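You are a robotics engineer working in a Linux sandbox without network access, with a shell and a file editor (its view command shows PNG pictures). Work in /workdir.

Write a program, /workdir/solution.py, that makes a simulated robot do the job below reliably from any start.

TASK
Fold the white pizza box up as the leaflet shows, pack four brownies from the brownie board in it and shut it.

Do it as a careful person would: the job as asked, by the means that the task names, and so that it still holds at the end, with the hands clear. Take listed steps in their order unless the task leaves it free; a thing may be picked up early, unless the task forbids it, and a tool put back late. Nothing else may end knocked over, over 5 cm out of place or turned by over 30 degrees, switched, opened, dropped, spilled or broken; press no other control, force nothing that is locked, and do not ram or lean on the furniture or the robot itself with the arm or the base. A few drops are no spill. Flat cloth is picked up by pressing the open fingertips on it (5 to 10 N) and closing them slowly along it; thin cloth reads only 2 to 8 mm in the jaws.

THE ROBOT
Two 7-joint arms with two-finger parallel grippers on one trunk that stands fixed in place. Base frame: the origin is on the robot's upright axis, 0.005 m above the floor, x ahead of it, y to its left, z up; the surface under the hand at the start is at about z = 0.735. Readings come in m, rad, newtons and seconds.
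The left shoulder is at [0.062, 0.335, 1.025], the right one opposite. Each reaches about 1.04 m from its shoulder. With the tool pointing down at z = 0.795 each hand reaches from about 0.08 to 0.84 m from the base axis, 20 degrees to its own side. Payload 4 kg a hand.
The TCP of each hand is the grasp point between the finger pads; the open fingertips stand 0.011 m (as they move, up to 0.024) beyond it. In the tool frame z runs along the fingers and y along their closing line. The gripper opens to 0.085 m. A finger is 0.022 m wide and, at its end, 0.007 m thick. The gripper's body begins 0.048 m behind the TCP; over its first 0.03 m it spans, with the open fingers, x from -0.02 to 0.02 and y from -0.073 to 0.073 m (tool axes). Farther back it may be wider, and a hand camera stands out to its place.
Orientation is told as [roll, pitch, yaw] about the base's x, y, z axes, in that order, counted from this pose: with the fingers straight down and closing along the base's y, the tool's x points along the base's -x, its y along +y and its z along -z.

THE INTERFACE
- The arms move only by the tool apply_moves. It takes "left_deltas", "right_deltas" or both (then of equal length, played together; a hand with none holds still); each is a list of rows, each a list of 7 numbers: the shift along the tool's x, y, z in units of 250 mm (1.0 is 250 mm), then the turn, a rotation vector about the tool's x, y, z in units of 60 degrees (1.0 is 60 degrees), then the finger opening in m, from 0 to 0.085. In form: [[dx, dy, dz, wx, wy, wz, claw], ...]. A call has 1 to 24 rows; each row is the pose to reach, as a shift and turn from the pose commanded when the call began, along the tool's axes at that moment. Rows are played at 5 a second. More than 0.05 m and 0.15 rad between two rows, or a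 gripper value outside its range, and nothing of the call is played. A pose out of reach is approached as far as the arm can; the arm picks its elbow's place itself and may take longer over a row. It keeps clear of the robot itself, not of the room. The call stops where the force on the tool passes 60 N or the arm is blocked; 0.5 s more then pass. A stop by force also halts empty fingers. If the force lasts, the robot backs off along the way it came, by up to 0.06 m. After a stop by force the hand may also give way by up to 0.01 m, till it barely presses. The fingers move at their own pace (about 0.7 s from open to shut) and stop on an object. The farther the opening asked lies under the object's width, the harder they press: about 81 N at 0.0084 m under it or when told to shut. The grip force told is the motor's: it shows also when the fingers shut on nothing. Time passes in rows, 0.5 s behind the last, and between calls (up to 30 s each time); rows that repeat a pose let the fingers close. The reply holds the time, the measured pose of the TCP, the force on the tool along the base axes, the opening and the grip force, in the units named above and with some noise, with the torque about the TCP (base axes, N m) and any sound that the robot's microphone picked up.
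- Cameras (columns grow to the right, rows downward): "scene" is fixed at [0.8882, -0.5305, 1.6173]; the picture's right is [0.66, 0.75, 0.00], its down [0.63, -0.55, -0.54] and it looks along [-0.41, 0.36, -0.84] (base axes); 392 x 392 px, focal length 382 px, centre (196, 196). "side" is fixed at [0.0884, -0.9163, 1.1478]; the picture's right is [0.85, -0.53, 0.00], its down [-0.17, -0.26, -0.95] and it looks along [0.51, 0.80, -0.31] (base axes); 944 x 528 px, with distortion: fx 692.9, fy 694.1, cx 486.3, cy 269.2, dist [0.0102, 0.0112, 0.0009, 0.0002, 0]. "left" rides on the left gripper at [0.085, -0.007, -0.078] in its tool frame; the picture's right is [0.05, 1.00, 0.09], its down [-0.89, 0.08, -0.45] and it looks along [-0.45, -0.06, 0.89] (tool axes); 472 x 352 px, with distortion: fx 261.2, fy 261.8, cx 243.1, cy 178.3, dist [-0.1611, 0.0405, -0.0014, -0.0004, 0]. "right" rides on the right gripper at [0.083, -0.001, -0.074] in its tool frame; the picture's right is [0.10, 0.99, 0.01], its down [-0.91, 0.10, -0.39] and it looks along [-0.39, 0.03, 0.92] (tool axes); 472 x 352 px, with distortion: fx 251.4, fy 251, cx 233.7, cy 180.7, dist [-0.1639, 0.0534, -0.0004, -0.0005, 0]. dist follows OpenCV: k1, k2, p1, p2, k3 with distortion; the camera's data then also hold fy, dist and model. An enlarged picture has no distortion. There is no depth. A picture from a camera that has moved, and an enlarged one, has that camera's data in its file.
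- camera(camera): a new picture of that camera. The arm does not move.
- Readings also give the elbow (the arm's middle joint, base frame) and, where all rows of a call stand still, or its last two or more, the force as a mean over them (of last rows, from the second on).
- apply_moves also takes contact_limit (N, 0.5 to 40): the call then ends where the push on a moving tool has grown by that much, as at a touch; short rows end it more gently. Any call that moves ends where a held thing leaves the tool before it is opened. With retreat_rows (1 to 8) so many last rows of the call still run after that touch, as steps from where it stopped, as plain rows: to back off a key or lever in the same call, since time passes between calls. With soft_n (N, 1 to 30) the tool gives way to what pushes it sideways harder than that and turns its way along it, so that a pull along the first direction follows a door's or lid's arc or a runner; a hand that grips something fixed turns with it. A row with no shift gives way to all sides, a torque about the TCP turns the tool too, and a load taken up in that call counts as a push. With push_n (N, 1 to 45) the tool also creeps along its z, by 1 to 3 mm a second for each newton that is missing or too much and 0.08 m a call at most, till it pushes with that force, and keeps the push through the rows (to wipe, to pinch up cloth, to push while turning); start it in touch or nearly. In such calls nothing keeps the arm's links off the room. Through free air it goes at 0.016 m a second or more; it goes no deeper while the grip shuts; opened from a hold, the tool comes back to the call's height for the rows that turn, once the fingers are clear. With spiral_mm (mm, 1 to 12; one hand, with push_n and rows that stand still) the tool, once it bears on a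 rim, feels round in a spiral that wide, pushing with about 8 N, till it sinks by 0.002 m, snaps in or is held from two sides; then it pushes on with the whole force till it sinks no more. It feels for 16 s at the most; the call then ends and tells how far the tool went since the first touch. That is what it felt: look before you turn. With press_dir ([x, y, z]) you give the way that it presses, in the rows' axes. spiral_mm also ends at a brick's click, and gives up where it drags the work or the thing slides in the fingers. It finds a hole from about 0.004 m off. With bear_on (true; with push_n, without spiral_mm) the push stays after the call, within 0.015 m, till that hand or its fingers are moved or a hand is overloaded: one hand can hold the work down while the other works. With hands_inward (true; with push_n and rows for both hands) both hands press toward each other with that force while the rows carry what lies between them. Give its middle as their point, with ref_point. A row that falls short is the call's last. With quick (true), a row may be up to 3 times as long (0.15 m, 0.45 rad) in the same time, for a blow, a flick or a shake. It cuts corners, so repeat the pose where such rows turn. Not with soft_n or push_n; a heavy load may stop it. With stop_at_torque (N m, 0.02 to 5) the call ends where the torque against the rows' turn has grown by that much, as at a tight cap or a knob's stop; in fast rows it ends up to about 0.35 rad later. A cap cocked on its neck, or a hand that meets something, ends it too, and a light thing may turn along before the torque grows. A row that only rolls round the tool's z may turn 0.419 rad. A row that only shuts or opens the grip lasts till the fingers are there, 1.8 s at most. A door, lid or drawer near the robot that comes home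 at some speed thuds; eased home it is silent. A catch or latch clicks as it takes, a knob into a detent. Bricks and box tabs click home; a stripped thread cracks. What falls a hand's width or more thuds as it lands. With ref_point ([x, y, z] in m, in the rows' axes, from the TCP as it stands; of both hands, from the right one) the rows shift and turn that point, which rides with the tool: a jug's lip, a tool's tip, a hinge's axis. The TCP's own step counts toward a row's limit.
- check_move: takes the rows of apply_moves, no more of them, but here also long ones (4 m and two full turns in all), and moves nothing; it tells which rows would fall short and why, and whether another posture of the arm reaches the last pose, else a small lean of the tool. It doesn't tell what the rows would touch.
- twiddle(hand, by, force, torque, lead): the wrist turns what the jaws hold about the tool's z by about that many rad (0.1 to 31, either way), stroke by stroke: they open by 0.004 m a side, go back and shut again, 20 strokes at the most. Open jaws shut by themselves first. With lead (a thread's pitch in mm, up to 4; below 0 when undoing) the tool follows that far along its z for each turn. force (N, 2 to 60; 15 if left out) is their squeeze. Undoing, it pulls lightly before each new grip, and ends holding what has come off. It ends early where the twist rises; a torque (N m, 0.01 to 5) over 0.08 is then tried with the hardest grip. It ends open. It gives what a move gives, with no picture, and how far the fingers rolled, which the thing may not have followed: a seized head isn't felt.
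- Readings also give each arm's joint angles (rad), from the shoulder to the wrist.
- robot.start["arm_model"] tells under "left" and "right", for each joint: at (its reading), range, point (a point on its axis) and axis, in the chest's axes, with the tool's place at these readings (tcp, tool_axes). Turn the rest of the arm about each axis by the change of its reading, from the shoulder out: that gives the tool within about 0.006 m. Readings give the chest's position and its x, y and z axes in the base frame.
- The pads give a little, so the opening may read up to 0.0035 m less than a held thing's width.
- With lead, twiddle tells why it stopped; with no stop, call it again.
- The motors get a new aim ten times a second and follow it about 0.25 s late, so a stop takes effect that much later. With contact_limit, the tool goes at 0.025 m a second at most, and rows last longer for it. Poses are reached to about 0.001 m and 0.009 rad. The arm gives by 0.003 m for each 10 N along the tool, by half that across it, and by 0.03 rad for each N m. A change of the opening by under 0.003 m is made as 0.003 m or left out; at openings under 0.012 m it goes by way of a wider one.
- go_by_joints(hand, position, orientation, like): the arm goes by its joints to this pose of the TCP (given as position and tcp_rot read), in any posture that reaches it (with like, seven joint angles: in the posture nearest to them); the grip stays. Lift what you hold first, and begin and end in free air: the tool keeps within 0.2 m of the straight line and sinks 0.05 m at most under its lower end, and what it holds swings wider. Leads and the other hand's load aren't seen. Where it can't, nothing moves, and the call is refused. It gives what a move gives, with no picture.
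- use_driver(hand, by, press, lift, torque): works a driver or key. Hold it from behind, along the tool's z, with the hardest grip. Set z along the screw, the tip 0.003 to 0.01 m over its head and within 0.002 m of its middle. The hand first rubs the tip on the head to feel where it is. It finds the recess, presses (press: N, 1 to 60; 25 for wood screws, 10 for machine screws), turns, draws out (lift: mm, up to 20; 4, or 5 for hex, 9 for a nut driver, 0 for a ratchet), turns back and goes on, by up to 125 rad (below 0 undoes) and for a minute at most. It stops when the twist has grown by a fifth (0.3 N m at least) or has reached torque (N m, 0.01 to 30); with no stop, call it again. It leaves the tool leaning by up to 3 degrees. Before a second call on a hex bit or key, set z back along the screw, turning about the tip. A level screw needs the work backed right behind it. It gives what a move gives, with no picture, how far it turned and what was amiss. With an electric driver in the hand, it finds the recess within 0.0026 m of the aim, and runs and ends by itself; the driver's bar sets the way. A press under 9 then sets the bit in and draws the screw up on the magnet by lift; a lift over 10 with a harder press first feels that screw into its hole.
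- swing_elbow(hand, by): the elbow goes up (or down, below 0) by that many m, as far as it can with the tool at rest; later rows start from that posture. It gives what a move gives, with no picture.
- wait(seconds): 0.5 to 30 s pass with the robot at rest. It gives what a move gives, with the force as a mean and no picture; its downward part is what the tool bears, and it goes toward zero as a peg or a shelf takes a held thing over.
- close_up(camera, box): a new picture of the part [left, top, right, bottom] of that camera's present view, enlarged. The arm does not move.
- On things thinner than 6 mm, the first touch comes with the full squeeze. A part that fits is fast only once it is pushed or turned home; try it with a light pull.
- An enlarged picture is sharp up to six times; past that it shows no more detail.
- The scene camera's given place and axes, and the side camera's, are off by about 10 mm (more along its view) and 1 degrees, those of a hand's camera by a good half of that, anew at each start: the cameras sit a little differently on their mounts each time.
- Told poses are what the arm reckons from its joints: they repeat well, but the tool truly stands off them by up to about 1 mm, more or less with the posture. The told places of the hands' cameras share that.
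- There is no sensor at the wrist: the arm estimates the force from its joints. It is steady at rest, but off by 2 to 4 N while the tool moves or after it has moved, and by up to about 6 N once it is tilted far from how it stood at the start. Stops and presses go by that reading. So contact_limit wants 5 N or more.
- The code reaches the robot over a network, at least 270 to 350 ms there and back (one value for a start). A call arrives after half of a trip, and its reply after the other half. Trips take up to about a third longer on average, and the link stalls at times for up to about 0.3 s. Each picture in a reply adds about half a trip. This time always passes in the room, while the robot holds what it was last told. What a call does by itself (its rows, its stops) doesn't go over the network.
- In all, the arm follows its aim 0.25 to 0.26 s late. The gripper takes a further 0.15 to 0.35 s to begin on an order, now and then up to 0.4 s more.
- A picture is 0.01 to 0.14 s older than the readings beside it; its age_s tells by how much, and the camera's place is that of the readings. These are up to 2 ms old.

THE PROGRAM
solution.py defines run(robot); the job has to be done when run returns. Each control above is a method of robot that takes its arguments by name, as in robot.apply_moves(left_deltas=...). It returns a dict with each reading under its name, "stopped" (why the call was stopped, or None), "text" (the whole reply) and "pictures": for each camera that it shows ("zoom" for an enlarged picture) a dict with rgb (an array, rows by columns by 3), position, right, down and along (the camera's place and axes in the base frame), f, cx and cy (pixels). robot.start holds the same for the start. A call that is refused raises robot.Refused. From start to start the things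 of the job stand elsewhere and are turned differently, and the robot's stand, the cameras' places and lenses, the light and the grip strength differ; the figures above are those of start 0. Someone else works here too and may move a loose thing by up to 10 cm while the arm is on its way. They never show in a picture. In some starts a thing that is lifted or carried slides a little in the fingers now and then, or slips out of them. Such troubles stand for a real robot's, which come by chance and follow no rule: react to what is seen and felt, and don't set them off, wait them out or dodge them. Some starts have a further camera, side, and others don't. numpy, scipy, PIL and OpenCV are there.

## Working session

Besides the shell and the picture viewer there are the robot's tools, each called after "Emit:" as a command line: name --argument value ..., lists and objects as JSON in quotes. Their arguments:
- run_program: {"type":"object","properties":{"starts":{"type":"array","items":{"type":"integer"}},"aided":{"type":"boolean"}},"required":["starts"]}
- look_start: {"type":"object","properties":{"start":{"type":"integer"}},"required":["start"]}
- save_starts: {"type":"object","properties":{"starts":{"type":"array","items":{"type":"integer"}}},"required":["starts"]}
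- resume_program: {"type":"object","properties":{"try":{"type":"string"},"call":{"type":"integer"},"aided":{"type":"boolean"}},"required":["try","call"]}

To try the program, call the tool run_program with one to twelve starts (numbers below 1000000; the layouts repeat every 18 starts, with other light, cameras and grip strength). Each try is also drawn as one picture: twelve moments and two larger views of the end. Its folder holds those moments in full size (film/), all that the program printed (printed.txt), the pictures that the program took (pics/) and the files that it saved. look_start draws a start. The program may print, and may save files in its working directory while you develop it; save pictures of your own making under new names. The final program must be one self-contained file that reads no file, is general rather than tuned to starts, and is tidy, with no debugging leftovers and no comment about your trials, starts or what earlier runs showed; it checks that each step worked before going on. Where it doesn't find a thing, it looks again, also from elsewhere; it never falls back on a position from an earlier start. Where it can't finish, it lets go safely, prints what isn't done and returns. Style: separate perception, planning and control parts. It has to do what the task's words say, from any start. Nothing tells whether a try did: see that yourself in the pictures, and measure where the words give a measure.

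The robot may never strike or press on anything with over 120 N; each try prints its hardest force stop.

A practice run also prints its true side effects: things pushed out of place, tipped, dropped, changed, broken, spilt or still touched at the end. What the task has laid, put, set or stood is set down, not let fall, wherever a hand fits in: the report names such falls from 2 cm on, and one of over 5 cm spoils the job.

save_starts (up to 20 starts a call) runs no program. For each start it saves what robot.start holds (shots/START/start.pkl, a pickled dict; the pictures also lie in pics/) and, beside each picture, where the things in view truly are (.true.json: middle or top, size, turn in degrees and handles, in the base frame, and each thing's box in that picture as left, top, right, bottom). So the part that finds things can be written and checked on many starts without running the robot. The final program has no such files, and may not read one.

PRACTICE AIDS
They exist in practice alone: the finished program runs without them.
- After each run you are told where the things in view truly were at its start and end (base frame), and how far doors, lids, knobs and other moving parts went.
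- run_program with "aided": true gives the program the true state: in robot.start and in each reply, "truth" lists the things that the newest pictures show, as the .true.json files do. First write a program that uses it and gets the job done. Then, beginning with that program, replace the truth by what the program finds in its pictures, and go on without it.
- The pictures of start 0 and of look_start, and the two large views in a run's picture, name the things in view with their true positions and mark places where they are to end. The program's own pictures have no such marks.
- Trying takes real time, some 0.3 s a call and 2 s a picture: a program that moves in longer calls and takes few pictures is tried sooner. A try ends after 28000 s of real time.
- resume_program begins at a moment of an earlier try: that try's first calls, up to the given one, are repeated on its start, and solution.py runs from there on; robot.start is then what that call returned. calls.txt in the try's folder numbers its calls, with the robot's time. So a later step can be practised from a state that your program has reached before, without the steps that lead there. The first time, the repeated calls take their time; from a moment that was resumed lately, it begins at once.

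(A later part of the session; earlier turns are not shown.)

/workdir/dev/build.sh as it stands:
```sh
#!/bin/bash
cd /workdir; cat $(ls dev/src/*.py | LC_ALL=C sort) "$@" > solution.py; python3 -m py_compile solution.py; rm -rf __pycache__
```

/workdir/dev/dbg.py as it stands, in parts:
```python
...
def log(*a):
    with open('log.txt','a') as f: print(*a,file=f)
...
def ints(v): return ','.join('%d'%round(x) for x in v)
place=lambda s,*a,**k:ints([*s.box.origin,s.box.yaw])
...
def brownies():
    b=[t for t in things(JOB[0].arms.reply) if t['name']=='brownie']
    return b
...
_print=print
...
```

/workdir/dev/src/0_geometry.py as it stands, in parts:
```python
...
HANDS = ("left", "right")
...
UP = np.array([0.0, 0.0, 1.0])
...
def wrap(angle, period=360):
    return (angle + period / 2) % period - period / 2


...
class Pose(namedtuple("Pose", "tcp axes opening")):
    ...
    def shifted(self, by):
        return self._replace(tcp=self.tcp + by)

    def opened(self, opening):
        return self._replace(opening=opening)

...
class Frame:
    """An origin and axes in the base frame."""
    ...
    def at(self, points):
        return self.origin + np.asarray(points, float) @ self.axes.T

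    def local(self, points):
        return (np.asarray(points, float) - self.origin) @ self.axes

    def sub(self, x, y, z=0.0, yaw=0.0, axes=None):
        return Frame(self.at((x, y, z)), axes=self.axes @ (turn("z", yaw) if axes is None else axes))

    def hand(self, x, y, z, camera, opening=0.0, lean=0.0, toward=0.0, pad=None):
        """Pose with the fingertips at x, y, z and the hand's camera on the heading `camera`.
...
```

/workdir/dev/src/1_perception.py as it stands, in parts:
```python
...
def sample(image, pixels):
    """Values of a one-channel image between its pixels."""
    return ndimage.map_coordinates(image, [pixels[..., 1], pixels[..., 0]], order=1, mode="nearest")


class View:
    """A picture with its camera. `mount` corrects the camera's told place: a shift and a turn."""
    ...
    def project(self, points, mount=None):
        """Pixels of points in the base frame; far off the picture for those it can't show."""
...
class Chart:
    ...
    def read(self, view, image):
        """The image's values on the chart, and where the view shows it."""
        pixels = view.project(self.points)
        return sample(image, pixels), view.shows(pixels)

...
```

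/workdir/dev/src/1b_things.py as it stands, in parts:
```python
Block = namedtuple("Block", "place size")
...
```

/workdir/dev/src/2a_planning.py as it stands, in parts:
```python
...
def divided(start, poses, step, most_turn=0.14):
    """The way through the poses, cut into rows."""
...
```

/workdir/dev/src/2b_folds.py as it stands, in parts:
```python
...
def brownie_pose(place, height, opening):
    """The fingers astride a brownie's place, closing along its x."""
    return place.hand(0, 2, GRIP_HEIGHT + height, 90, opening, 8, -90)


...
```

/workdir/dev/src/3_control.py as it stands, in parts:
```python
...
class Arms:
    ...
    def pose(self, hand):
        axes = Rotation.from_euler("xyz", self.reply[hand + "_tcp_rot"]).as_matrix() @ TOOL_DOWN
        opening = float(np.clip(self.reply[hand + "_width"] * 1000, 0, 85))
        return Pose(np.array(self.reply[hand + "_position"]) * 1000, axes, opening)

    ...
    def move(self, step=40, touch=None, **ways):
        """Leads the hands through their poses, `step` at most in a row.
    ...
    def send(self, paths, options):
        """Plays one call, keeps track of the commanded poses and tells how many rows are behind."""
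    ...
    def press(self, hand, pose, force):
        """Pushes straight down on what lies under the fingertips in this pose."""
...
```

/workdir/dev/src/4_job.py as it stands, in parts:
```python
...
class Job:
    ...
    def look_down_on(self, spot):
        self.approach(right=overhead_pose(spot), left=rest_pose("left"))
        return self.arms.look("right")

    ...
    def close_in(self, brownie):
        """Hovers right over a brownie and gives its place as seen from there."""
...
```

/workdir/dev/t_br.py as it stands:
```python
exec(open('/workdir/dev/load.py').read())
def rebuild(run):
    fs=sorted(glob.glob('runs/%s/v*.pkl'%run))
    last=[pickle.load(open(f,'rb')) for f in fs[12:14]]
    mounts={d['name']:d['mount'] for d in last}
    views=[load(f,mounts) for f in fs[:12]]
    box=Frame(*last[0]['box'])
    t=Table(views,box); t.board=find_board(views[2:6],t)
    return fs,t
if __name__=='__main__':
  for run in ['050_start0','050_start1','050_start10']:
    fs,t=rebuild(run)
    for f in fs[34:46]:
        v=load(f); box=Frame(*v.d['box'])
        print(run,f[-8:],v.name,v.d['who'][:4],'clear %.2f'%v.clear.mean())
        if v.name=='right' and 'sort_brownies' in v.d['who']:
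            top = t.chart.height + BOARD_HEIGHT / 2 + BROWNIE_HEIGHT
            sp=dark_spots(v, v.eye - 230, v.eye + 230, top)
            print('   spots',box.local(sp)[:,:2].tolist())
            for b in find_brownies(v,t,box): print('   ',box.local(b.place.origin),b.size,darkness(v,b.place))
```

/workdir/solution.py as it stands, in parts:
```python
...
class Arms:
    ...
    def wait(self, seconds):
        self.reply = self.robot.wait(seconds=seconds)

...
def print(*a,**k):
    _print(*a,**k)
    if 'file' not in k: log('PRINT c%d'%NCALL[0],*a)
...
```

View /workdir/pics/m.png

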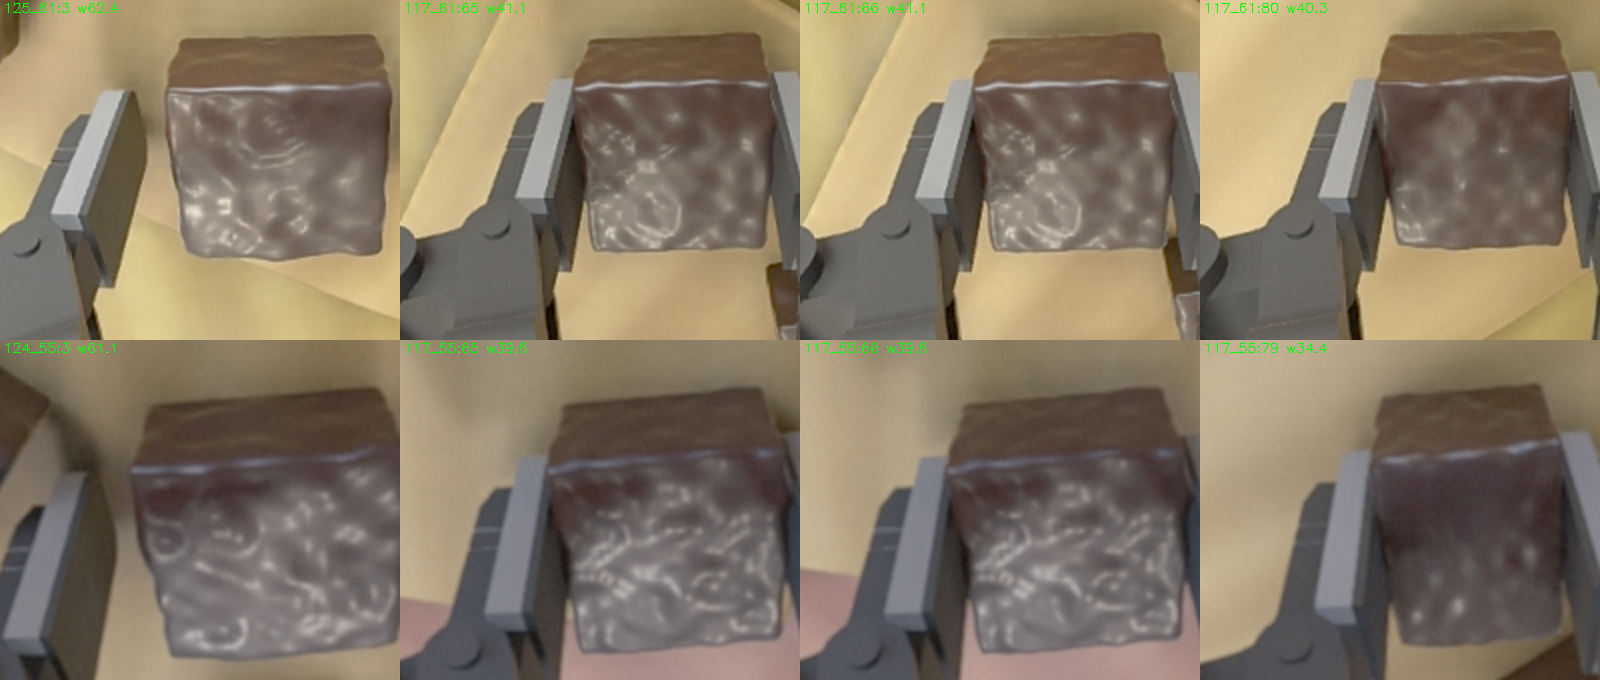

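```bash
cd /workdir && cat > /tmp/free.py <<'EOF'
import numpy as np
def run(robot):
    r=robot.check_move(right_deltas=[[0,0,0,0,0,0,0.05]]); print(list(r.keys()), r['text'][:300])
    def go(rows):
        t0=S[0]; r=robot.apply_moves(right_deltas=rows); S[0]=r['time']
        return '%.1f/%.1f/%.2fs'%(r['right_width']*1000,r['right_grip_force'],r['time']-t0)
    def poll():
        t0=S[0]; r=robot.wait(seconds=0.5); S[0]=r['time']
        return '%.1f'%(r['right_width']*1000)
    S=[0]; W=lambda w,x=0:[x/250,0,0,0,0,0,w/1000]
    print(robot.apply_moves(right_deltas=[W(53)]*3)['text'])
    for name,f in (('still1',lambda k:[W(41)]),('moving1',lambda k:[W(41,3*(-1)**k)]),('code',lambda k:[W(44.5)]*3+[W(39.7)]*3+[W(40.2)]*6),
                   ('+1',lambda k:[W(40)]*3+[W(41)]*3),('+2',lambda k:[W(40)]*3+[W(42)]*3),('-1',lambda k:[W(40)]*3+[W(39)]*3),('-2',lambda k:[W(40)]*3+[W(38)]*3),
                   ('ramp',lambda k:[W(w) for w in np.linspace(52.5,41,24)])):
        o=[]
        for k in range(8):
            go([W(53)]*3); o.append(go(f(k))+'>'+poll())
        print(name,*o)
EOF
cp /tmp/free.py solution.py
```

```text
(no output)
```

Emit:
resume_program --try "117_start55" --call 276 --aided true

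```text
start 55: the program ran to its end; ended at 1008 s after 194 calls; force stops 0; side effects: none; picture: runs/127_start55/film.png
truly, at the start (base frame, m): white pizza box middle [0.596, 0.148, 0.742], turned -106.0 degrees; brownie middle [0.547, -0.199, 0.765], turned -112.0 degrees; white pizza box inside top [0.598, 0.147, 0.743], turned -106.0 degrees; brownie middle [0.508, -0.282, 0.765], turned -115.0 degrees; brownie middle [0.492, -0.153, 0.765], turned 117.0 degrees; brownie middle [0.406, -0.209, 0.765], turned 57.0 degrees; brownie board middle [0.494, -0.2, 0.746], turned -39.0 degrees; white pizza box front wall middle [0.501, 0.174, 0.742], turned to -0.0 degrees (shut 90.0, open 0.0); white pizza box wall top middle [0.477, 0.181, 0.742], turned to -0.0 degrees (shut 90.0, open 0.0); white pizza box inner wall middle [0.454, 0.188, 0.742], turned to 0.0 degrees (shut 90.0, open 0.0); white pizza box left front ear middle [0.529, 0.279, 0.742], turned to -0.0 degrees (shut 90.0, open 0.0); white pizza box right front ear middle [0.47, 0.071, 0.742], turned to -0.0 degrees (shut 90.0, open 0.0); white pizza box left side middle [0.625, 0.252, 0.742], turned to 0.0 degrees (shut 90.0, open 0.0); white pizza box right side middle [0.567, 0.044, 0.742], turned to 0.0 degrees (shut 90.0, open 0.0); white pizza box back wall middle [0.691, 0.121, 0.742], turned to -0.0 degrees (shut 90.0, open 0.0); white pizza box left back ear middle [0.719, 0.225, 0.742], turned to 0.0 degrees (shut 90.0, open 0.0)
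truly, at the end (base frame, m): white pizza box middle [0.482, 0.189, 0.742], turned -20.0 degrees; brownie middle [0.547, -0.199, 0.765], turned -112.0 degrees; white pizza box inside top [0.483, 0.191, 0.743], turned -20.0 degrees; brownie middle [0.508, -0.282, 0.765], turned -115.0 degrees; brownie middle [0.492, -0.153, 0.765], turned 117.0 degrees; brownie middle [0.406, -0.209, 0.765], turned 57.0 degrees; white pizza box lid flap middle [0.533, 0.326, 0.916], turned to 49.0 degrees (shut 90.0, open 0.0); white pizza box left lid wing middle [0.447, 0.33, 0.841], turned to 92.4 degrees (shut 90.0, open 0.0); white pizza box lid middle [0.529, 0.315, 0.833], turned to 40.8 degrees (shut 90.0, open 0.0); white pizza box right lid wing middle [0.599, 0.273, 0.841], turned to 93.8 degrees (shut 90.0, open 0.0); white pizza box wall top middle [0.456, 0.12, 0.786], turned to 80.3 degrees (shut 90.0, open 0.0); white pizza box inner wall middle [0.458, 0.124, 0.765], turned to 98.6 degrees (shut 90.0, open 0.0); white pizza box front wall middle [0.455, 0.117, 0.764], turned to 89.4 degrees (shut 90.0, open 0.0); white pizza box right side middle [0.564, 0.159, 0.764], turned to 88.6 degrees (shut 90.0, open 0.0); white pizza box left back ear middle [0.448, 0.279, 0.764], turned to 92.4 degrees (shut 90.0, open 0.0); white pizza box back wall middle [0.515, 0.278, 0.753], turned to 32.0 degrees (shut 90.0, open 0.0)
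truly, parts that move: white pizza box front wall turns from 90 (shut) to 0 (open) degrees: -0 at the start, -0 to 89.4 on the way, 89.4 at the end; white pizza box wall top turns from 90 (shut) to 0 (open) degrees: -0 at the start, -0 to 80.3 on the way, 80.3 at the end; white pizza box inner wall turns from 90 (shut) to 0 (open) degrees: 0 at the start, 0 to 98.6 on the way, 98.6 at the end; white pizza box left front ear turns from 90 (shut) to 0 (open) degrees: -0 at the start, -0 to -0 on the way, -0 at the end; white pizza box right front ear turns from 90 (shut) to 0 (open) degrees: -0 at the start, -0 to -0 on the way, -0 at the end; white pizza box left side turns from 90 (shut) to 0 (open) degrees: 0 at the start, 0 to 0 on the way, 0 at the end; white pizza box right side turns from 90 (shut) to 0 (open) degrees: 0 at the start, 0 to 88.6 on the way, 88.6 at the end; white pizza box back wall turns from 90 (shut) to 0 (open) degrees: -0 at the start, -0 to 32 on the way, 32 at the end
['stopped', 'text', 'every row is in reach', 'truth', 'pictures'] every row is in reach
time: 622.9
left_position: [0.4987, 0.3594, 0.9788]
left_tcp_rot: [0.0, 0.262, 1.569]
left_ft_force: [-0.2, 0.8, 1.6]
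left_mean force: [-0.2, 0.79, 1.62]
left_wrist_torque: [-0.09, 0.01, 0.14]
left_width: 0.0851
left_grip_force: 0.0
left_joint angles: [-0.478, 0.436, -0.337, 1.59, -0.127, 1.185, 1.791]
left_elbow: [0.213, 0.4159, 1.4071]
right_position: [0.4988, 0.1033, 0.9797]
right_tcp_rot: [-0.002, 0.262, -1.573]
right_ft_force: [-0.4, -0.4, 2.1]
right_mean force: [-0.48, -0.38, 2.14]
right_wrist_torque: [0.16, -0.03, -0.16]
right_width: 0.0533
right_grip_force: 0.1
right_joint angles: [0.456, 0.707, -0.447, 1.147, 0.108, 1.152, 0.756]
right_elbow: [0.3061, -0.2158, 1.3458]
right joints allow a turn about the tool's z of: [4.363, -2.793]
chest position: [0.0001, 0.0003, 1.025]
chest axes: [[1.0, 0.0, 0.0], [0.0, 1.0, 0.0], [0.0, 0.0, 1.0]]
still1 41.1/0.0/1.40s>41.1 41.1/0.0/1.40s>41.1 41.1/0.3/1.40s>41.1 41.1/0.2/1.40s>41.1 41.1/0.1/1.40s>41.1 41.1/0.0/1.40s>41.1 41.1/0.0/1.40s>41.1 41.1/0.0/1.40s>41.1
moving1 41.1/0.0/1.50s>41.1 41.1/0.1/1.60s>41.1 41.1/0.1/1.50s>41.1 41.1/0.1/1.50s>41.1 41.1/0.1/1.60s>41.1 41.1/0.1/1.50s>41.1 41.1/0.1/1.40s>41.1 41.1/0.0/1.60s>41.1
code 40.0/0.0/4.00s>40.0 40.0/0.0/4.10s>40.0 40.0/0.0/3.80s>40.0 40.0/0.1/4.10s>40.0 40.0/0.0/4.00s>40.0 40.0/0.1/4.00s>40.0 40.0/0.1/3.90s>40.0 40.0/0.0/4.10s>40.0
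+1 40.0/0.1/2.60s>40.0 40.0/0.0/2.60s>40.0 40.0/0.0/2.20s>40.0 40.0/0.1/2.20s>40.0 40.0/0.0/2.50s>40.0 40.0/0.0/2.70s>40.0 40.0/0.0/2.40s>40.0 40.0/0.0/2.40s>40.0
+2 43.3/0.1/2.40s>43.3 43.3/0.1/2.90s>43.3 43.3/0.0/2.40s>43.3 43.3/0.0/2.90s>43.3 43.3/0.1/2.40s>43.3 43.3/0.0/2.90s>43.3 43.3/0.0/2.90s>43.3 43.3/0.1/2.90s>43.3
-1 40.0/0.1/2.50s>40.0 40.0/0.0/2.50s>40.0 40.0/0.1/2.40s>40.0 40.0/0.1/2.40s>40.0 40.0/0.1/2.40s>40.0 40.0/0.1/2.20s>40.0 40.0/0.1/2.50s>40.0 40.0/0.1/2.40s>40.0
-2 37.4/0.0/2.50s>37.4 36.6/0.1/2.40s>36.6 36.6/0.1/2.40s>36.6 36.6/0.0/2.40s>36.6 36.6/0.1/2.60s>36.6 36.6/0.0/2.50s>36.6 36.6/0.1/2.90s>36.6 36.6/0.0/2.40s>36.6
ramp 40.7/0.1/5.60s>40.7 40.7/0.0/5.60s>40.7 40.7/0.1/5.60s>40.7 40.7/0.0/5.60s>40.7 40.7/0.2/5.60s>40.7 40.7/0.0/5.60s>40.7 40.7/0.1/6.10s>40.7 40.7/0.0/5.60s>40.7
```

```bash
cd /workdir && cat > /tmp/ex6 <<'EOF'
j.look_down_on(j.table.board.place.origin)
B=[t for t in brownies()]
def near(p): return min(brownies(),key=lambda t:np.linalg.norm(np.array(t['centre'])*1000-p))
def plc(t): return Frame([*np.array(t['centre'][:2])*1000,t['foot_top_z'][0]*1000],wrap(t['yaw'],90))
def wid(pl):
    r=A.robot.r.camera(camera='right'); v=View('right',r['pictures']['right'],A.mounts['right'],{h:A.pose(h) for h in HANDS}); xs=np.arange(-28,28.1,0.2)
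    g=np.mean([sample(v.rgb[...,0]-0.8*v.rgb[...,2],v.project(pl.at([(x,y,24) for x in xs]))) for y in range(8,19)],0)
    d=np.gradient(ndimage.gaussian_filter1d(g,2))
    return xs[200+np.argmax(d[200:])]-xs[np.argmin(d[:80])]
for t,(name,calls) in zip(B,PATS):
    j.look_down_on(j.table.board.place.origin)
    pl=plc(t); size=t['size'][0]*1000; j.close_in(Block(pl,48)); o=[]
    P=lambda q,h=0:brownie_pose(pl,h,size-q)
    st=lambda:'%.0f:%.0f'%(10*(size-A.pose('right').opening),10*A.reply['right_grip_force'])
    A.move(12,right=[P(-22)]*2); s0=wid(pl); s1=s0
    for k in range(N):
        r=0.3*np.sin(k); A.move(right=[P(-8+r)]); e=''
        for qs in calls:
            A.send({'right':[P(q.real+r,q.imag) for q in qs]},{}); e+='>'*bool(e)+st()
            if A.reply['stopped']:
                log(A.reply['text'][:200]); e+='!'
                for _ in range(2): A.wait(0.5); e+=','+st()
                break
        A.move(right=[P(-22)]*2); pl=plc(near(pl.origin)); s=wid(pl); log(name,k,e,'%.1f'%s)
        if abs(s-s1)>0.7: e+='[%.1f]'%(s-s0); s1=s
        o.append(e)
        if s<s0-3.5: break
    _print(name,'%.1f'%s0,*o)
EOF
python3 dev/resume.py 117_55:60:276,117_61:60:270,117_54:60:271 "N=36; PATS=[('s4',[[4]*2]),('nudge',[[-1.6]*2+[0.2]*3+[3.5]*3]),('moving',[[4+1j,4+2j,4+1j,4,4+1j,4+2j,4+1j,4]]),('1.8-5',[[1.8]*2,[5.2]*2])]
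$(cat /tmp/ex6)"
```

```text
[('117_55:60:276', 620.5), ('117_61:60:270', 614.1), ('117_54:60:271', 628.8)]
```

Emit:
resume_program --try "117_start55" --call 276 --aided true

```text
start 55: the program ran to its end; ended at 1303 s after 481 calls; force stops 0; side effects: brownie broken; brownie broken; brownie broken; brownie broken; the hand isn't clear of brownie; picture: runs/128_start55/film.png
truly, at the start (base frame, m): white pizza box middle [0.596, 0.148, 0.742], turned -106.0 degrees; brownie middle [0.547, -0.199, 0.765], turned -112.0 degrees; white pizza box inside top [0.598, 0.147, 0.743], turned -106.0 degrees; brownie middle [0.508, -0.282, 0.765], turned -115.0 degrees; brownie middle [0.492, -0.153, 0.765], turned 117.0 degrees; brownie middle [0.406, -0.209, 0.765], turned 57.0 degrees; brownie board middle [0.494, -0.2, 0.746], turned -39.0 degrees; white pizza box front wall middle [0.501, 0.174, 0.742], turned to -0.0 degrees (shut 90.0, open 0.0); white pizza box wall top middle [0.477, 0.181, 0.742], turned to -0.0 degrees (shut 90.0, open 0.0); white pizza box inner wall middle [0.454, 0.188, 0.742], turned to 0.0 degrees (shut 90.0, open 0.0); white pizza box left front ear middle [0.529, 0.279, 0.742], turned to -0.0 degrees (shut 90.0, open 0.0); white pizza box right front ear middle [0.47, 0.071, 0.742], turned to -0.0 degrees (shut 90.0, open 0.0); white pizza box left side middle [0.625, 0.252, 0.742], turned to 0.0 degrees (shut 90.0, open 0.0); white pizza box right side middle [0.567, 0.044, 0.742], turned to 0.0 degrees (shut 90.0, open 0.0); white pizza box back wall middle [0.691, 0.121, 0.742], turned to -0.0 degrees (shut 90.0, open 0.0); white pizza box left back ear middle [0.719, 0.225, 0.742], turned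 to 0.0 degrees (shut 90.0, open 0.0)
truly, at the end (base frame, m): white pizza box middle [0.482, 0.189, 0.742], turned -20.0 degrees; brownie middle [0.548, -0.197, 0.765], turned -112.0 degrees; white pizza box inside top [0.483, 0.191, 0.743], turned -20.0 degrees; brownie middle [0.522, -0.285, 0.765], turned -115.0 degrees; brownie middle [0.509, -0.149, 0.765], turned 117.0 degrees; brownie middle [0.406, -0.209, 0.765], turned 57.0 degrees; brownie board middle [0.494, -0.2, 0.746], turned -39.0 degrees; white pizza box lid flap middle [0.533, 0.326, 0.916], turned to 49.0 degrees (shut 90.0, open 0.0); white pizza box left lid wing middle [0.447, 0.33, 0.841], turned to 92.4 degrees (shut 90.0, open 0.0); white pizza box lid middle [0.529, 0.315, 0.833], turned to 40.8 degrees (shut 90.0, open 0.0); white pizza box right lid wing middle [0.599, 0.273, 0.841], turned to 93.8 degrees (shut 90.0, open 0.0); white pizza box left back ear middle [0.448, 0.279, 0.764], turned to 92.4 degrees (shut 90.0, open 0.0); white pizza box back wall middle [0.515, 0.278, 0.753], turned to 32.0 degrees (shut 90.0, open 0.0); white pizza box right back ear middle [0.566, 0.235, 0.764], turned to 92.6 degrees (shut 90.0, open 0.0); white pizza box front wall middle [0.455, 0.117, 0.764], turned to 89.4 degrees (shut 90.0, open 0.0); white pizza box left side middle [0.4, 0.22, 0.764], turned to 88.6 degrees (shut 90.0, open 0.0)
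truly, parts that move: white pizza box front wall turns from 90 (shut) to 0 (open) degrees: -0 at the start, -0 to 89.4 on the way, 89.4 at the end; white pizza box wall top turns from 90 (shut) to 0 (open) degrees: -0 at the start, -0 to 80.3 on the way, 80.3 at the end; white pizza box inner wall turns from 90 (shut) to 0 (open) degrees: 0 at the start, 0 to 98.6 on the way, 98.6 at the end; white pizza box left front ear turns from 90 (shut) to 0 (open) degrees: -0 at the start, -0 to -0 on the way, -0 at the end; white pizza box right front ear turns from 90 (shut) to 0 (open) degrees: -0 at the start, -0 to -0 on the way, -0 at the end; white pizza box left side turns from 90 (shut) to 0 (open) degrees: 0 at the start, 0 to 88.6 on the way, 88.6 at the end; white pizza box right side turns from 90 (shut) to 0 (open) degrees: 0 at the start, 0 to 88.6 on the way, 88.6 at the end; white pizza box back wall turns from 90 (shut) to 0 (open) degrees: -0 at the start, -0 to 32 on the way, 32 at the end
s4 42.4 36:11[-3.2] 43:12 43:12 43:6 39:4 39:7 39:5 39:1 39:0 39:1 39:4 39:4 39:1 39:0 39:8 39:1 39:0 39:0 39:1 39:3 43:13 47:4 36:2 36:1 36:0 36:0 43:8 43:11 43:6 39:10 39:8 39:1 39:2 39:4 39:0 39:0
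nudge 42.0 36:9 36:12 47:15 43:11 36:5 36:12 36:15 43:14 36:13 36:17 36:9 36:22 28:12 47:8 36:14 36:3!,36:1,36:0[-2.6] 36:1 36:1 36:2 36:1 36:0 36:0 36:0 36:1 36:1 36:0 36:1 36:0 39:1 25:1 28:1 28:0 28:1 39:8 39:9 28:0
moving 41.6 36:0!,36:0,36:1[-2.8] 43:8 43:9 43:3 28:0 28:1 39:10 39:3 39:9 39:2 39:2 39:0 39:0 39:0 47:9 43:13 43:8 28:0 43:4 39:7 39:5 39:8 39:11 39:0 39:0 39:1 39:3 47:5 43:3 36:2 36:1 36:0 43:5 43:0 39:6 39:4
1.8-5 41.4 17:7>61:16 39:1>50:4!,50:1,50:0[-4.6]
```

```bash
cd /workdir && cat > /tmp/ex7 <<'EOF'
j.look_down_on(j.table.board.place.origin)
B=[t for t in brownies()]
def near(p): return min(brownies(),key=lambda t:np.linalg.norm(np.array(t['centre'])*1000-p))
def plc(t): return Frame([*np.array(t['centre'][:2])*1000,t['foot_top_z'][0]*1000],wrap(t['yaw'],90))
def wid(pl):
    r=A.robot.r.camera(camera='right'); v=View('right',r['pictures']['right'],A.mounts['right'],{h:A.pose(h) for h in HANDS}); xs=np.arange(-28,28.1,0.2)
    g=np.mean([sample(v.rgb[...,0]-0.8*v.rgb[...,2],v.project(pl.at([(x,y,24) for x in xs]))) for y in range(8,19)],0)
    d=np.gradient(ndimage.gaussian_filter1d(g,2))
    return xs[200+np.argmax(d[200:])]-xs[np.argmin(d[:80])]
P=lambda q,h=0:brownie_pose(pl,h,size-q)
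st=lambda:'%.0f:%.0f'%(10*(size-A.pose('right').opening),10*A.reply['right_grip_force'])+'!'*bool(A.reply['stopped'])
def S(*p): A.send({'right':list(p)},{}); return st()
def brake(r):
    Q=pl.hand(0,0,0,90,size+2+r); A.move(right=[Q.shifted(6*UP)]*2); A.press('right',Q,42); D=A.commanded['right']; e=st()
    e+='>'+S(D.opened(size-4.3-r)); 
    e+='>'+S(*divided(A.commanded['right'],[Q.shifted(3*UP).opened(size-4.3-r)],1.5)[:24]); return e
def two(r): return S(P(0.9+r))+'>'+S(P(4.2+r))
def ratchet(r):
    return '>'.join(S(P(q-4+r,0.5),P(q+r)) for q in (1,1.8,2.6,3.4,4.2))
def corner(r):
    Q=lambda q:pl.hand(0,0,17,90,size-q,35,-90)
    A.move(right=[Q(-8)]); e=S(Q(4+r),Q(4+r)); A.move(right=[Q(-8)]); return e
def diag(r):
    Q=lambda q,h=4:pl.sub(0,0,yaw=-45).hand(0,0,h,90,size*1.414-q)
    A.move(right=[P(-30,30),Q(-8,30),Q(-8)]); e=S(Q(4+r),Q(4+r)); A.move(right=[Q(-8),Q(-8,30),P(-22,30)]); return e
for t,name in zip(B,PATS):
    j.look_down_on(j.table.board.place.origin)
    pl=plc(t); size=t['size'][0]*1000; j.close_in(Block(pl,48)); o=[]
    A.move(12,right=[P(-22)]*2); s0=wid(pl); s1=s0
    for k in range(N):
        r=0.3*np.sin(k); A.move(right=[P(-8+r)]); e=locals()[name](r)
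        A.move(right=[P(-22)]*2); pl=plc(near(pl.origin)); s=wid(pl); log(name,k,e,'%.1f'%s)
        if abs(s-s1)>0.7: e+='[%.1f]'%(s-s0); s1=s
        o.append(e)
        if s<s0-2.2: break
    _print(name,'%.1f'%s0,ints(j.table.board.place.local(pl.origin)),*o)
EOF
python3 dev/resume.py 117_55:60:276,117_61:60:270,117_54:60:271 "N=20; PATS=['two','ratchet','brake','diag']
$(cat /tmp/ex7)"
```

```text
[('117_55:60:276', 620.5), ('117_61:60:270', 614.1), ('117_54:60:271', 628.8)]
```

Emit:
resume_program --try "117_start55" --call 276 --aided true

```text
start 55: the program ran to its end; ended at 1079 s after 306 calls; force stops 0; side effects: brownie broken; the hand isn't clear of brownie; picture: runs/129_start55/film.png
truly, at the start (base frame, m): white pizza box middle [0.596, 0.148, 0.742], turned -106.0 degrees; brownie middle [0.547, -0.199, 0.765], turned -112.0 degrees; white pizza box inside top [0.598, 0.147, 0.743], turned -106.0 degrees; brownie middle [0.508, -0.282, 0.765], turned -115.0 degrees; brownie middle [0.492, -0.153, 0.765], turned 117.0 degrees; brownie middle [0.406, -0.209, 0.765], turned 57.0 degrees; brownie board middle [0.494, -0.2, 0.746], turned -39.0 degrees; white pizza box front wall middle [0.501, 0.174, 0.742], turned to -0.0 degrees (shut 90.0, open 0.0); white pizza box wall top middle [0.477, 0.181, 0.742], turned to -0.0 degrees (shut 90.0, open 0.0); white pizza box inner wall middle [0.454, 0.188, 0.742], turned to 0.0 degrees (shut 90.0, open 0.0); white pizza box left front ear middle [0.529, 0.279, 0.742], turned to -0.0 degrees (shut 90.0, open 0.0); white pizza box right front ear middle [0.47, 0.071, 0.742], turned to -0.0 degrees (shut 90.0, open 0.0); white pizza box left side middle [0.625, 0.252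, 0.742], turned to 0.0 degrees (shut 90.0, open 0.0); white pizza box right side middle [0.567, 0.044, 0.742], turned to 0.0 degrees (shut 90.0, open 0.0); white pizza box back wall middle [0.691, 0.121, 0.742], turned to -0.0 degrees (shut 90.0, open 0.0); white pizza box left back ear middle [0.719, 0.225, 0.742], turned to 0.0 degrees (shut 90.0, open 0.0)
truly, at the end (base frame, m): white pizza box middle [0.482, 0.189, 0.742], turned -20.0 degrees; brownie middle [0.547, -0.194, 0.765], turned -112.0 degrees; white pizza box inside top [0.483, 0.191, 0.743], turned -20.0 degrees; brownie middle [0.508, -0.28, 0.765], turned -115.0 degrees; brownie middle [0.491, -0.147, 0.765], turned 116.0 degrees; brownie middle [0.404, -0.218, 0.765], turned 59.0 degrees; brownie board middle [0.494, -0.2, 0.746], turned -39.0 degrees; white pizza box lid flap middle [0.533, 0.326, 0.916], turned to 49.0 degrees (shut 90.0, open 0.0); white pizza box left lid wing middle [0.447, 0.33, 0.841], turned to 92.4 degrees (shut 90.0, open 0.0); white pizza box lid middle [0.529, 0.315, 0.833], turned to 40.8 degrees (shut 90.0, open 0.0); white pizza box right lid wing middle [0.599, 0.273, 0.841], turned to 93.8 degrees (shut 90.0, open 0.0); white pizza box left back ear middle [0.448, 0.279, 0.764], turned to 92.4 degrees (shut 90.0, open 0.0); white pizza box back wall middle [0.515, 0.278, 0.753], turned to 32.0 degrees (shut 90.0, open 0.0); white pizza box right back ear middle [0.566, 0.235, 0.764], turned to 92.6 degrees (shut 90.0, open 0.0); white pizza box left side middle [0.4, 0.22, 0.764], turned to 88.6 degrees (shut 90.0, open 0.0); white pizza box front wall middle [0.455, 0.117, 0.764], turned to 89.4 degrees (shut 90.0, open 0.0)
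truly, parts that move: white pizza box front wall turns from 90 (shut) to 0 (open) degrees: -0 at the start, -0 to 89.4 on the way, 89.4 at the end; white pizza box wall top turns from 90 (shut) to 0 (open) degrees: -0 at the start, -0 to 80.3 on the way, 80.3 at the end; white pizza box inner wall turns from 90 (shut) to 0 (open) degrees: 0 at the start, 0 to 98.6 on the way, 98.6 at the end; white pizza box left front ear turns from 90 (shut) to 0 (open) degrees: -0 at the start, -0 to 89.5 on the way, 89.5 at the end; white pizza box right front ear turns from 90 (shut) to 0 (open) degrees: -0 at the start, -0 to -0 on the way, -0 at the end; white pizza box left side turns from 90 (shut) to 0 (open) degrees: 0 at the start, 0 to 88.6 on the way, 88.6 at the end; white pizza box right side turns from 90 (shut) to 0 (open) degrees: 0 at the start, 0 to 88.6 on the way, 88.6 at the end; white pizza box back wall turns from 90 (shut) to 0 (open) degrees: -0 at the start, -0 to 32 on the way, 32 at the end
two 42.4 39,-37,12 6:9>61:14 10:13>58:17 10:4>58:4 6:8>61:16 2:0>54:11 6:1>54:14 6:7>54:12 10:11>61:16 10:11>58:19 6:11>61:13 6:1>43:11 2:0>43:12 10:9>58:14 6:3>61:21 10:13>61:11 10:8>58:17 6:4>54:15 6:2>54:12 2:0>54:16 6:0>43:17
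ratchet 42.2 -52,-62,12 6:7>17:5>21:17>36:12>39:11 10:7>17:15>28:7>36:17>43:9 10:11>17:7>21:5>36:16!>132:50[-3.6]
brake 41.8 39,36,12 -16:153>61:140>76:18 -38:142>50:94>58:13[-0.8] -38:139>58:97>73:11[-2.4]
diag 41.2 -71,57,12 -135:10 -146:6 -127:9 -149:3 -138:17 -149:4 -138:3 -138:6 -146:5 -83:239 -149:2 -149:9 -149:15 -146:1 -135:5 -135:11 -146:9 -146:8 -142:4 -135:7
```

```bash
cd /workdir && python3 - <<'EOF'
s=open('/tmp/ex7').read()
a=s.index('def brake'); 
s=s[:a]+'''def two(r): return S(P(1+r))+'>'+S(P(4.2+r))
def small(r): return S(P(1+r))+'>'+S(P(3.1+r))
def big(r): return S(P(1+r))+'>'+S(P(5.7+r))
def tiny(r): return '>'.join(S(P(q+r)) for q in (1,1.9,2.8,3.7))
for t,name in zip(B,PATS):
    j.look_down_on(j.table.board.place.origin)
    pl=plc(t); size=t['size'][0]*1000; j.close_in(Block(pl,48)); o=[]
    A.move(12,right=[P(-22)]*2); s0=wid(pl); s1=s0
    for k in range(N if name!='tiny' else N//3):
        r=0.2*np.sin(k); A.move(right=[P(-4+r)]); e=locals()[name](r); w=A.pose('right').opening
        A.wait(0.5)
        if abs(A.pose('right').opening-w)>0.5: e+=','+st()
        if k%4==3:
            A.move(right=[P(-22)]*2); pl=plc(near(pl.origin)); s=wid(pl)
            if abs(s-s1)>0.7: e+='[%.1f]'%(s-s0); s1=s
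        log(name,k,e); o.append(re.sub(r':\\d\\d?(?!\\d)','',e))
        if s1<s0-2.2: break
    _print(name,'%.1f'%s0,*o)
'''
open('/tmp/ex8','w').write(s)
EOF
python3 dev/resume.py 117_55:60:276,117_61:60:270,117_54:60:271 "N=48; PATS=['two','small','big','tiny']
$(cat /tmp/ex8)"; python3 - <<'EOF'
import re
for r in ('128','129'):
    L=[l.split() for l in open('/workdir/runs/%s_start55/calls.txt'%r)]
    T=[(int(l[0]),float(l[1]),l[3][0]) for l in L if l[0].isdigit()]
    ev=[int(x) for x in re.findall(r'! c(\d+)',open('/workdir/runs/%s_start55/log.txt'%r).read())]
    off=len(T)-{'128':481,'129':306}[r]
    for c in ev+([11,15,19] if r=='128' else []):
        i=off+c-1; print(r,c,[ '%s%.1f'%(T[k][2],T[k][1]-T[k-1][1]) for k in range(i-5,i+4)])
EOF
grep -m2 'stopped in' runs/128_start55/log.txt
```

```text
[('117_55:60:276', 620.5), ('117_61:60:270', 614.1), ('117_54:60:271', 628.8)]
128 170 ['c0.3', 'a1.7', 'a2.7', 'a1.2', 'c0.4', 'a1.8', 'a2.5', 'a1.6', 'c0.4']
128 242 ['a2.7', 'a1.1', 'c0.3', 'a1.7', 'a2.7', 'a1.7', 'c0.3', 'a1.7', 'a2.5']
128 364 ['a2.5', 'a1.7', 'c0.4', 'a1.6', 'a2.4', 'a1.8', 'c0.3', 'a1.7', 'a2.4']
128 11 ['a1.5', 'c0.3', 'a2.1', 'c0.3', 'a1.7', 'a1.8', 'a1.7', 'c0.4', 'a1.7']
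128 15 ['a1.7', 'a1.8', 'a1.7', 'c0.4', 'a1.7', 'a1.2', 'a1.7', 'c0.4', 'a1.6']
128 19 ['a1.7', 'a1.2', 'a1.7', 'c0.4', 'a1.6', 'a1.2', 'a1.8', 'c0.3', 'a1.7']
129 114 ['c0.3', 'a2.2', 'a1.6', 'c0.3', 'a1.9', 'a2.2', 'c0.3', 'a2.2', 'c0.3']
  ! c170 stopped in row 8 (right hand): the held thing left the tool; the commanded pose is now the measured one 
  ! c242 stopped in row 8 (right hand): the held thing left the tool; the commanded pose is now the measured one 
```

Emit:
resume_program --try "117_start55" --call 276 --aided true

```text
start 55: the program ran to its end; ended at 1343 s after 525 calls; force stops 0; side effects: brownie broken; brownie broken; the hand isn't clear of brownie; picture: runs/130_start55/film.png
truly, at the start (base frame, m): white pizza box middle [0.596, 0.148, 0.742], turned -106.0 degrees; brownie middle [0.547, -0.199, 0.765], turned -112.0 degrees; white pizza box inside top [0.598, 0.147, 0.743], turned -106.0 degrees; brownie middle [0.508, -0.282, 0.765], turned -115.0 degrees; brownie middle [0.492, -0.153, 0.765], turned 117.0 degrees; brownie middle [0.406, -0.209, 0.765], turned 57.0 degrees; brownie board middle [0.494, -0.2, 0.746], turned -39.0 degrees; white pizza box front wall middle [0.501, 0.174, 0.742], turned to -0.0 degrees (shut 90.0, open 0.0); white pizza box wall top middle [0.477, 0.181, 0.742], turned to -0.0 degrees (shut 90.0, open 0.0); white pizza box inner wall middle [0.454, 0.188, 0.742], turned to 0.0 degrees (shut 90.0, open 0.0); white pizza box left front ear middle [0.529, 0.279, 0.742], turned to -0.0 degrees (shut 90.0, open 0.0); white pizza box right front ear middle [0.47, 0.071, 0.742], turned to -0.0 degrees (shut 90.0, open 0.0); white pizza box left side middle [0.625, 0.252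, 0.742], turned to 0.0 degrees (shut 90.0, open 0.0); white pizza box right side middle [0.567, 0.044, 0.742], turned to 0.0 degrees (shut 90.0, open 0.0); white pizza box back wall middle [0.691, 0.121, 0.742], turned to -0.0 degrees (shut 90.0, open 0.0); white pizza box left back ear middle [0.719, 0.225, 0.742], turned to 0.0 degrees (shut 90.0, open 0.0)
truly, at the end (base frame, m): white pizza box middle [0.482, 0.189, 0.742], turned -20.0 degrees; brownie middle [0.548, -0.198, 0.765], turned -112.0 degrees; white pizza box inside top [0.483, 0.191, 0.743], turned -20.0 degrees; brownie middle [0.517, -0.281, 0.765], turned -115.0 degrees; brownie middle [0.495, -0.148, 0.765], turned 117.0 degrees; brownie middle [0.408, -0.21, 0.765], turned 57.0 degrees; brownie board middle [0.494, -0.2, 0.746], turned -39.0 degrees; white pizza box lid flap middle [0.533, 0.326, 0.916], turned to 49.0 degrees (shut 90.0, open 0.0); white pizza box left lid wing middle [0.447, 0.33, 0.841], turned to 92.4 degrees (shut 90.0, open 0.0); white pizza box lid middle [0.529, 0.315, 0.833], turned to 40.8 degrees (shut 90.0, open 0.0); white pizza box right lid wing middle [0.599, 0.273, 0.841], turned to 93.8 degrees (shut 90.0, open 0.0); white pizza box left back ear middle [0.448, 0.279, 0.764], turned to 92.4 degrees (shut 90.0, open 0.0); white pizza box back wall middle [0.515, 0.278, 0.753], turned to 32.0 degrees (shut 90.0, open 0.0); white pizza box right back ear middle [0.566, 0.235, 0.764], turned to 92.6 degrees (shut 90.0, open 0.0); white pizza box front wall middle [0.455, 0.117, 0.764], turned to 89.4 degrees (shut 90.0, open 0.0); white pizza box left side middle [0.4, 0.22, 0.764], turned to 88.6 degrees (shut 90.0, open 0.0)
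truly, parts that move: white pizza box front wall turns from 90 (shut) to 0 (open) degrees: -0 at the start, -0 to 89.4 on the way, 89.4 at the end; white pizza box wall top turns from 90 (shut) to 0 (open) degrees: -0 at the start, -0 to 80.3 on the way, 80.3 at the end; white pizza box inner wall turns from 90 (shut) to 0 (open) degrees: 0 at the start, 0 to 98.6 on the way, 98.6 at the end; white pizza box left front ear turns from 90 (shut) to 0 (open) degrees: -0 at the start, -0 to -0 on the way, -0 at the end; white pizza box right front ear turns from 90 (shut) to 0 (open) degrees: -0 at the start, -0 to -0 on the way, -0 at the end; white pizza box left side turns from 90 (shut) to 0 (open) degrees: 0 at the start, 0 to 88.6 on the way, 88.6 at the end; white pizza box right side turns from 90 (shut) to 0 (open) degrees: 0 at the start, 0 to 88.6 on the way, 88.6 at the end; white pizza box back wall turns from 90 (shut) to 0 (open) degrees: -0 at the start, -0 to 32 on the way, 32 at the end
two 42.4 6>61 10>58 6>58 6>54 6>54 6>47! 10>39 10>39[-2.6]
small 42.2 6>36 6>47 10>39 10>39 6>36 6>28 6>28 10>39 6>47 6>43 6>36 6>36 6>43 10>39 10>39 6>43 6>28 2>28 10>39 6>36 10>39 10>39 6>39 6>28 6>36,28 10>39! 10>39! 6>43 6>28 2>28,36 2>28 10>36 6>47 6>47 10>39 10>39 6>36 6>36 10>43 6>47 6>43 6>39 6>36 6>36 6>36,28 10>39! 6>36 6>43!
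big 41.4 6>58! 6>84 10>76 6>84 6>84 2>58 10>73 6>28!,65 6>84 10>76 6>61! 10>65 6>84 13>76 6>84 10>21:144!,73 6>84 2>84 2>65 6>54! 6>76 10>84 6>39!,65 6>54 6>50 6>65 10>61 13>61 13>61! 2>73 2>50 13>65[-1.0] 6>54 6>58! 6>54 6>54[-4.4]
tiny 41.6 6>21>25>43 10>10>58>28,47 6>28>28>36 10>13>43>43 10>10>39>39 10>6>36>39 6>21!>21>43! 10>10>39>39 6>21!>25>-16!,36 13>13>13>43 10>10>10>39 10>10>10>39[-3.0]
```

```bash
cd /workdir; ls; ls dev dev/src; wc -l dev/src/*; cat dev/build.sh
```

```text
dev
pics
runs
shots
solution.py
start0
dev:
build.sh
dbg.py
ed.py
last.sh
lg.py
lib0.py
lib1.py
load.py
mont.py
pt.py
pts.py
resume.py
run_a.py
run_b.py
show.py
src
sum.py
surveys.pkl
t1.py
t_bd.py
t_blank.py
t_board.py
t_br.py
t_charts.py
t_col.py
t_ear.py
t_gap.py
t_lid.py
t_plan.py
t_table.py
tables.pkl

dev/src:
0_geometry.py
1_perception.py
1b_things.py
2a_planning.py
2b_folds.py
2c_places.py
3_control.py
4_job.py
  180 dev/src/0_geometry.py
  329 dev/src/1_perception.py
  202 dev/src/1b_things.py
  129 dev/src/2a_planning.py
  308 dev/src/2b_folds.py
  157 dev/src/2c_places.py
  132 dev/src/3_control.py
  425 dev/src/4_job.py
 1862 total
#!/bin/bash
cd /workdir; cat $(ls dev/src/*.py | LC_ALL=C sort) "$@" > solution.py; python3 -m py_compile solution.py; rm -rf __pycache__
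```

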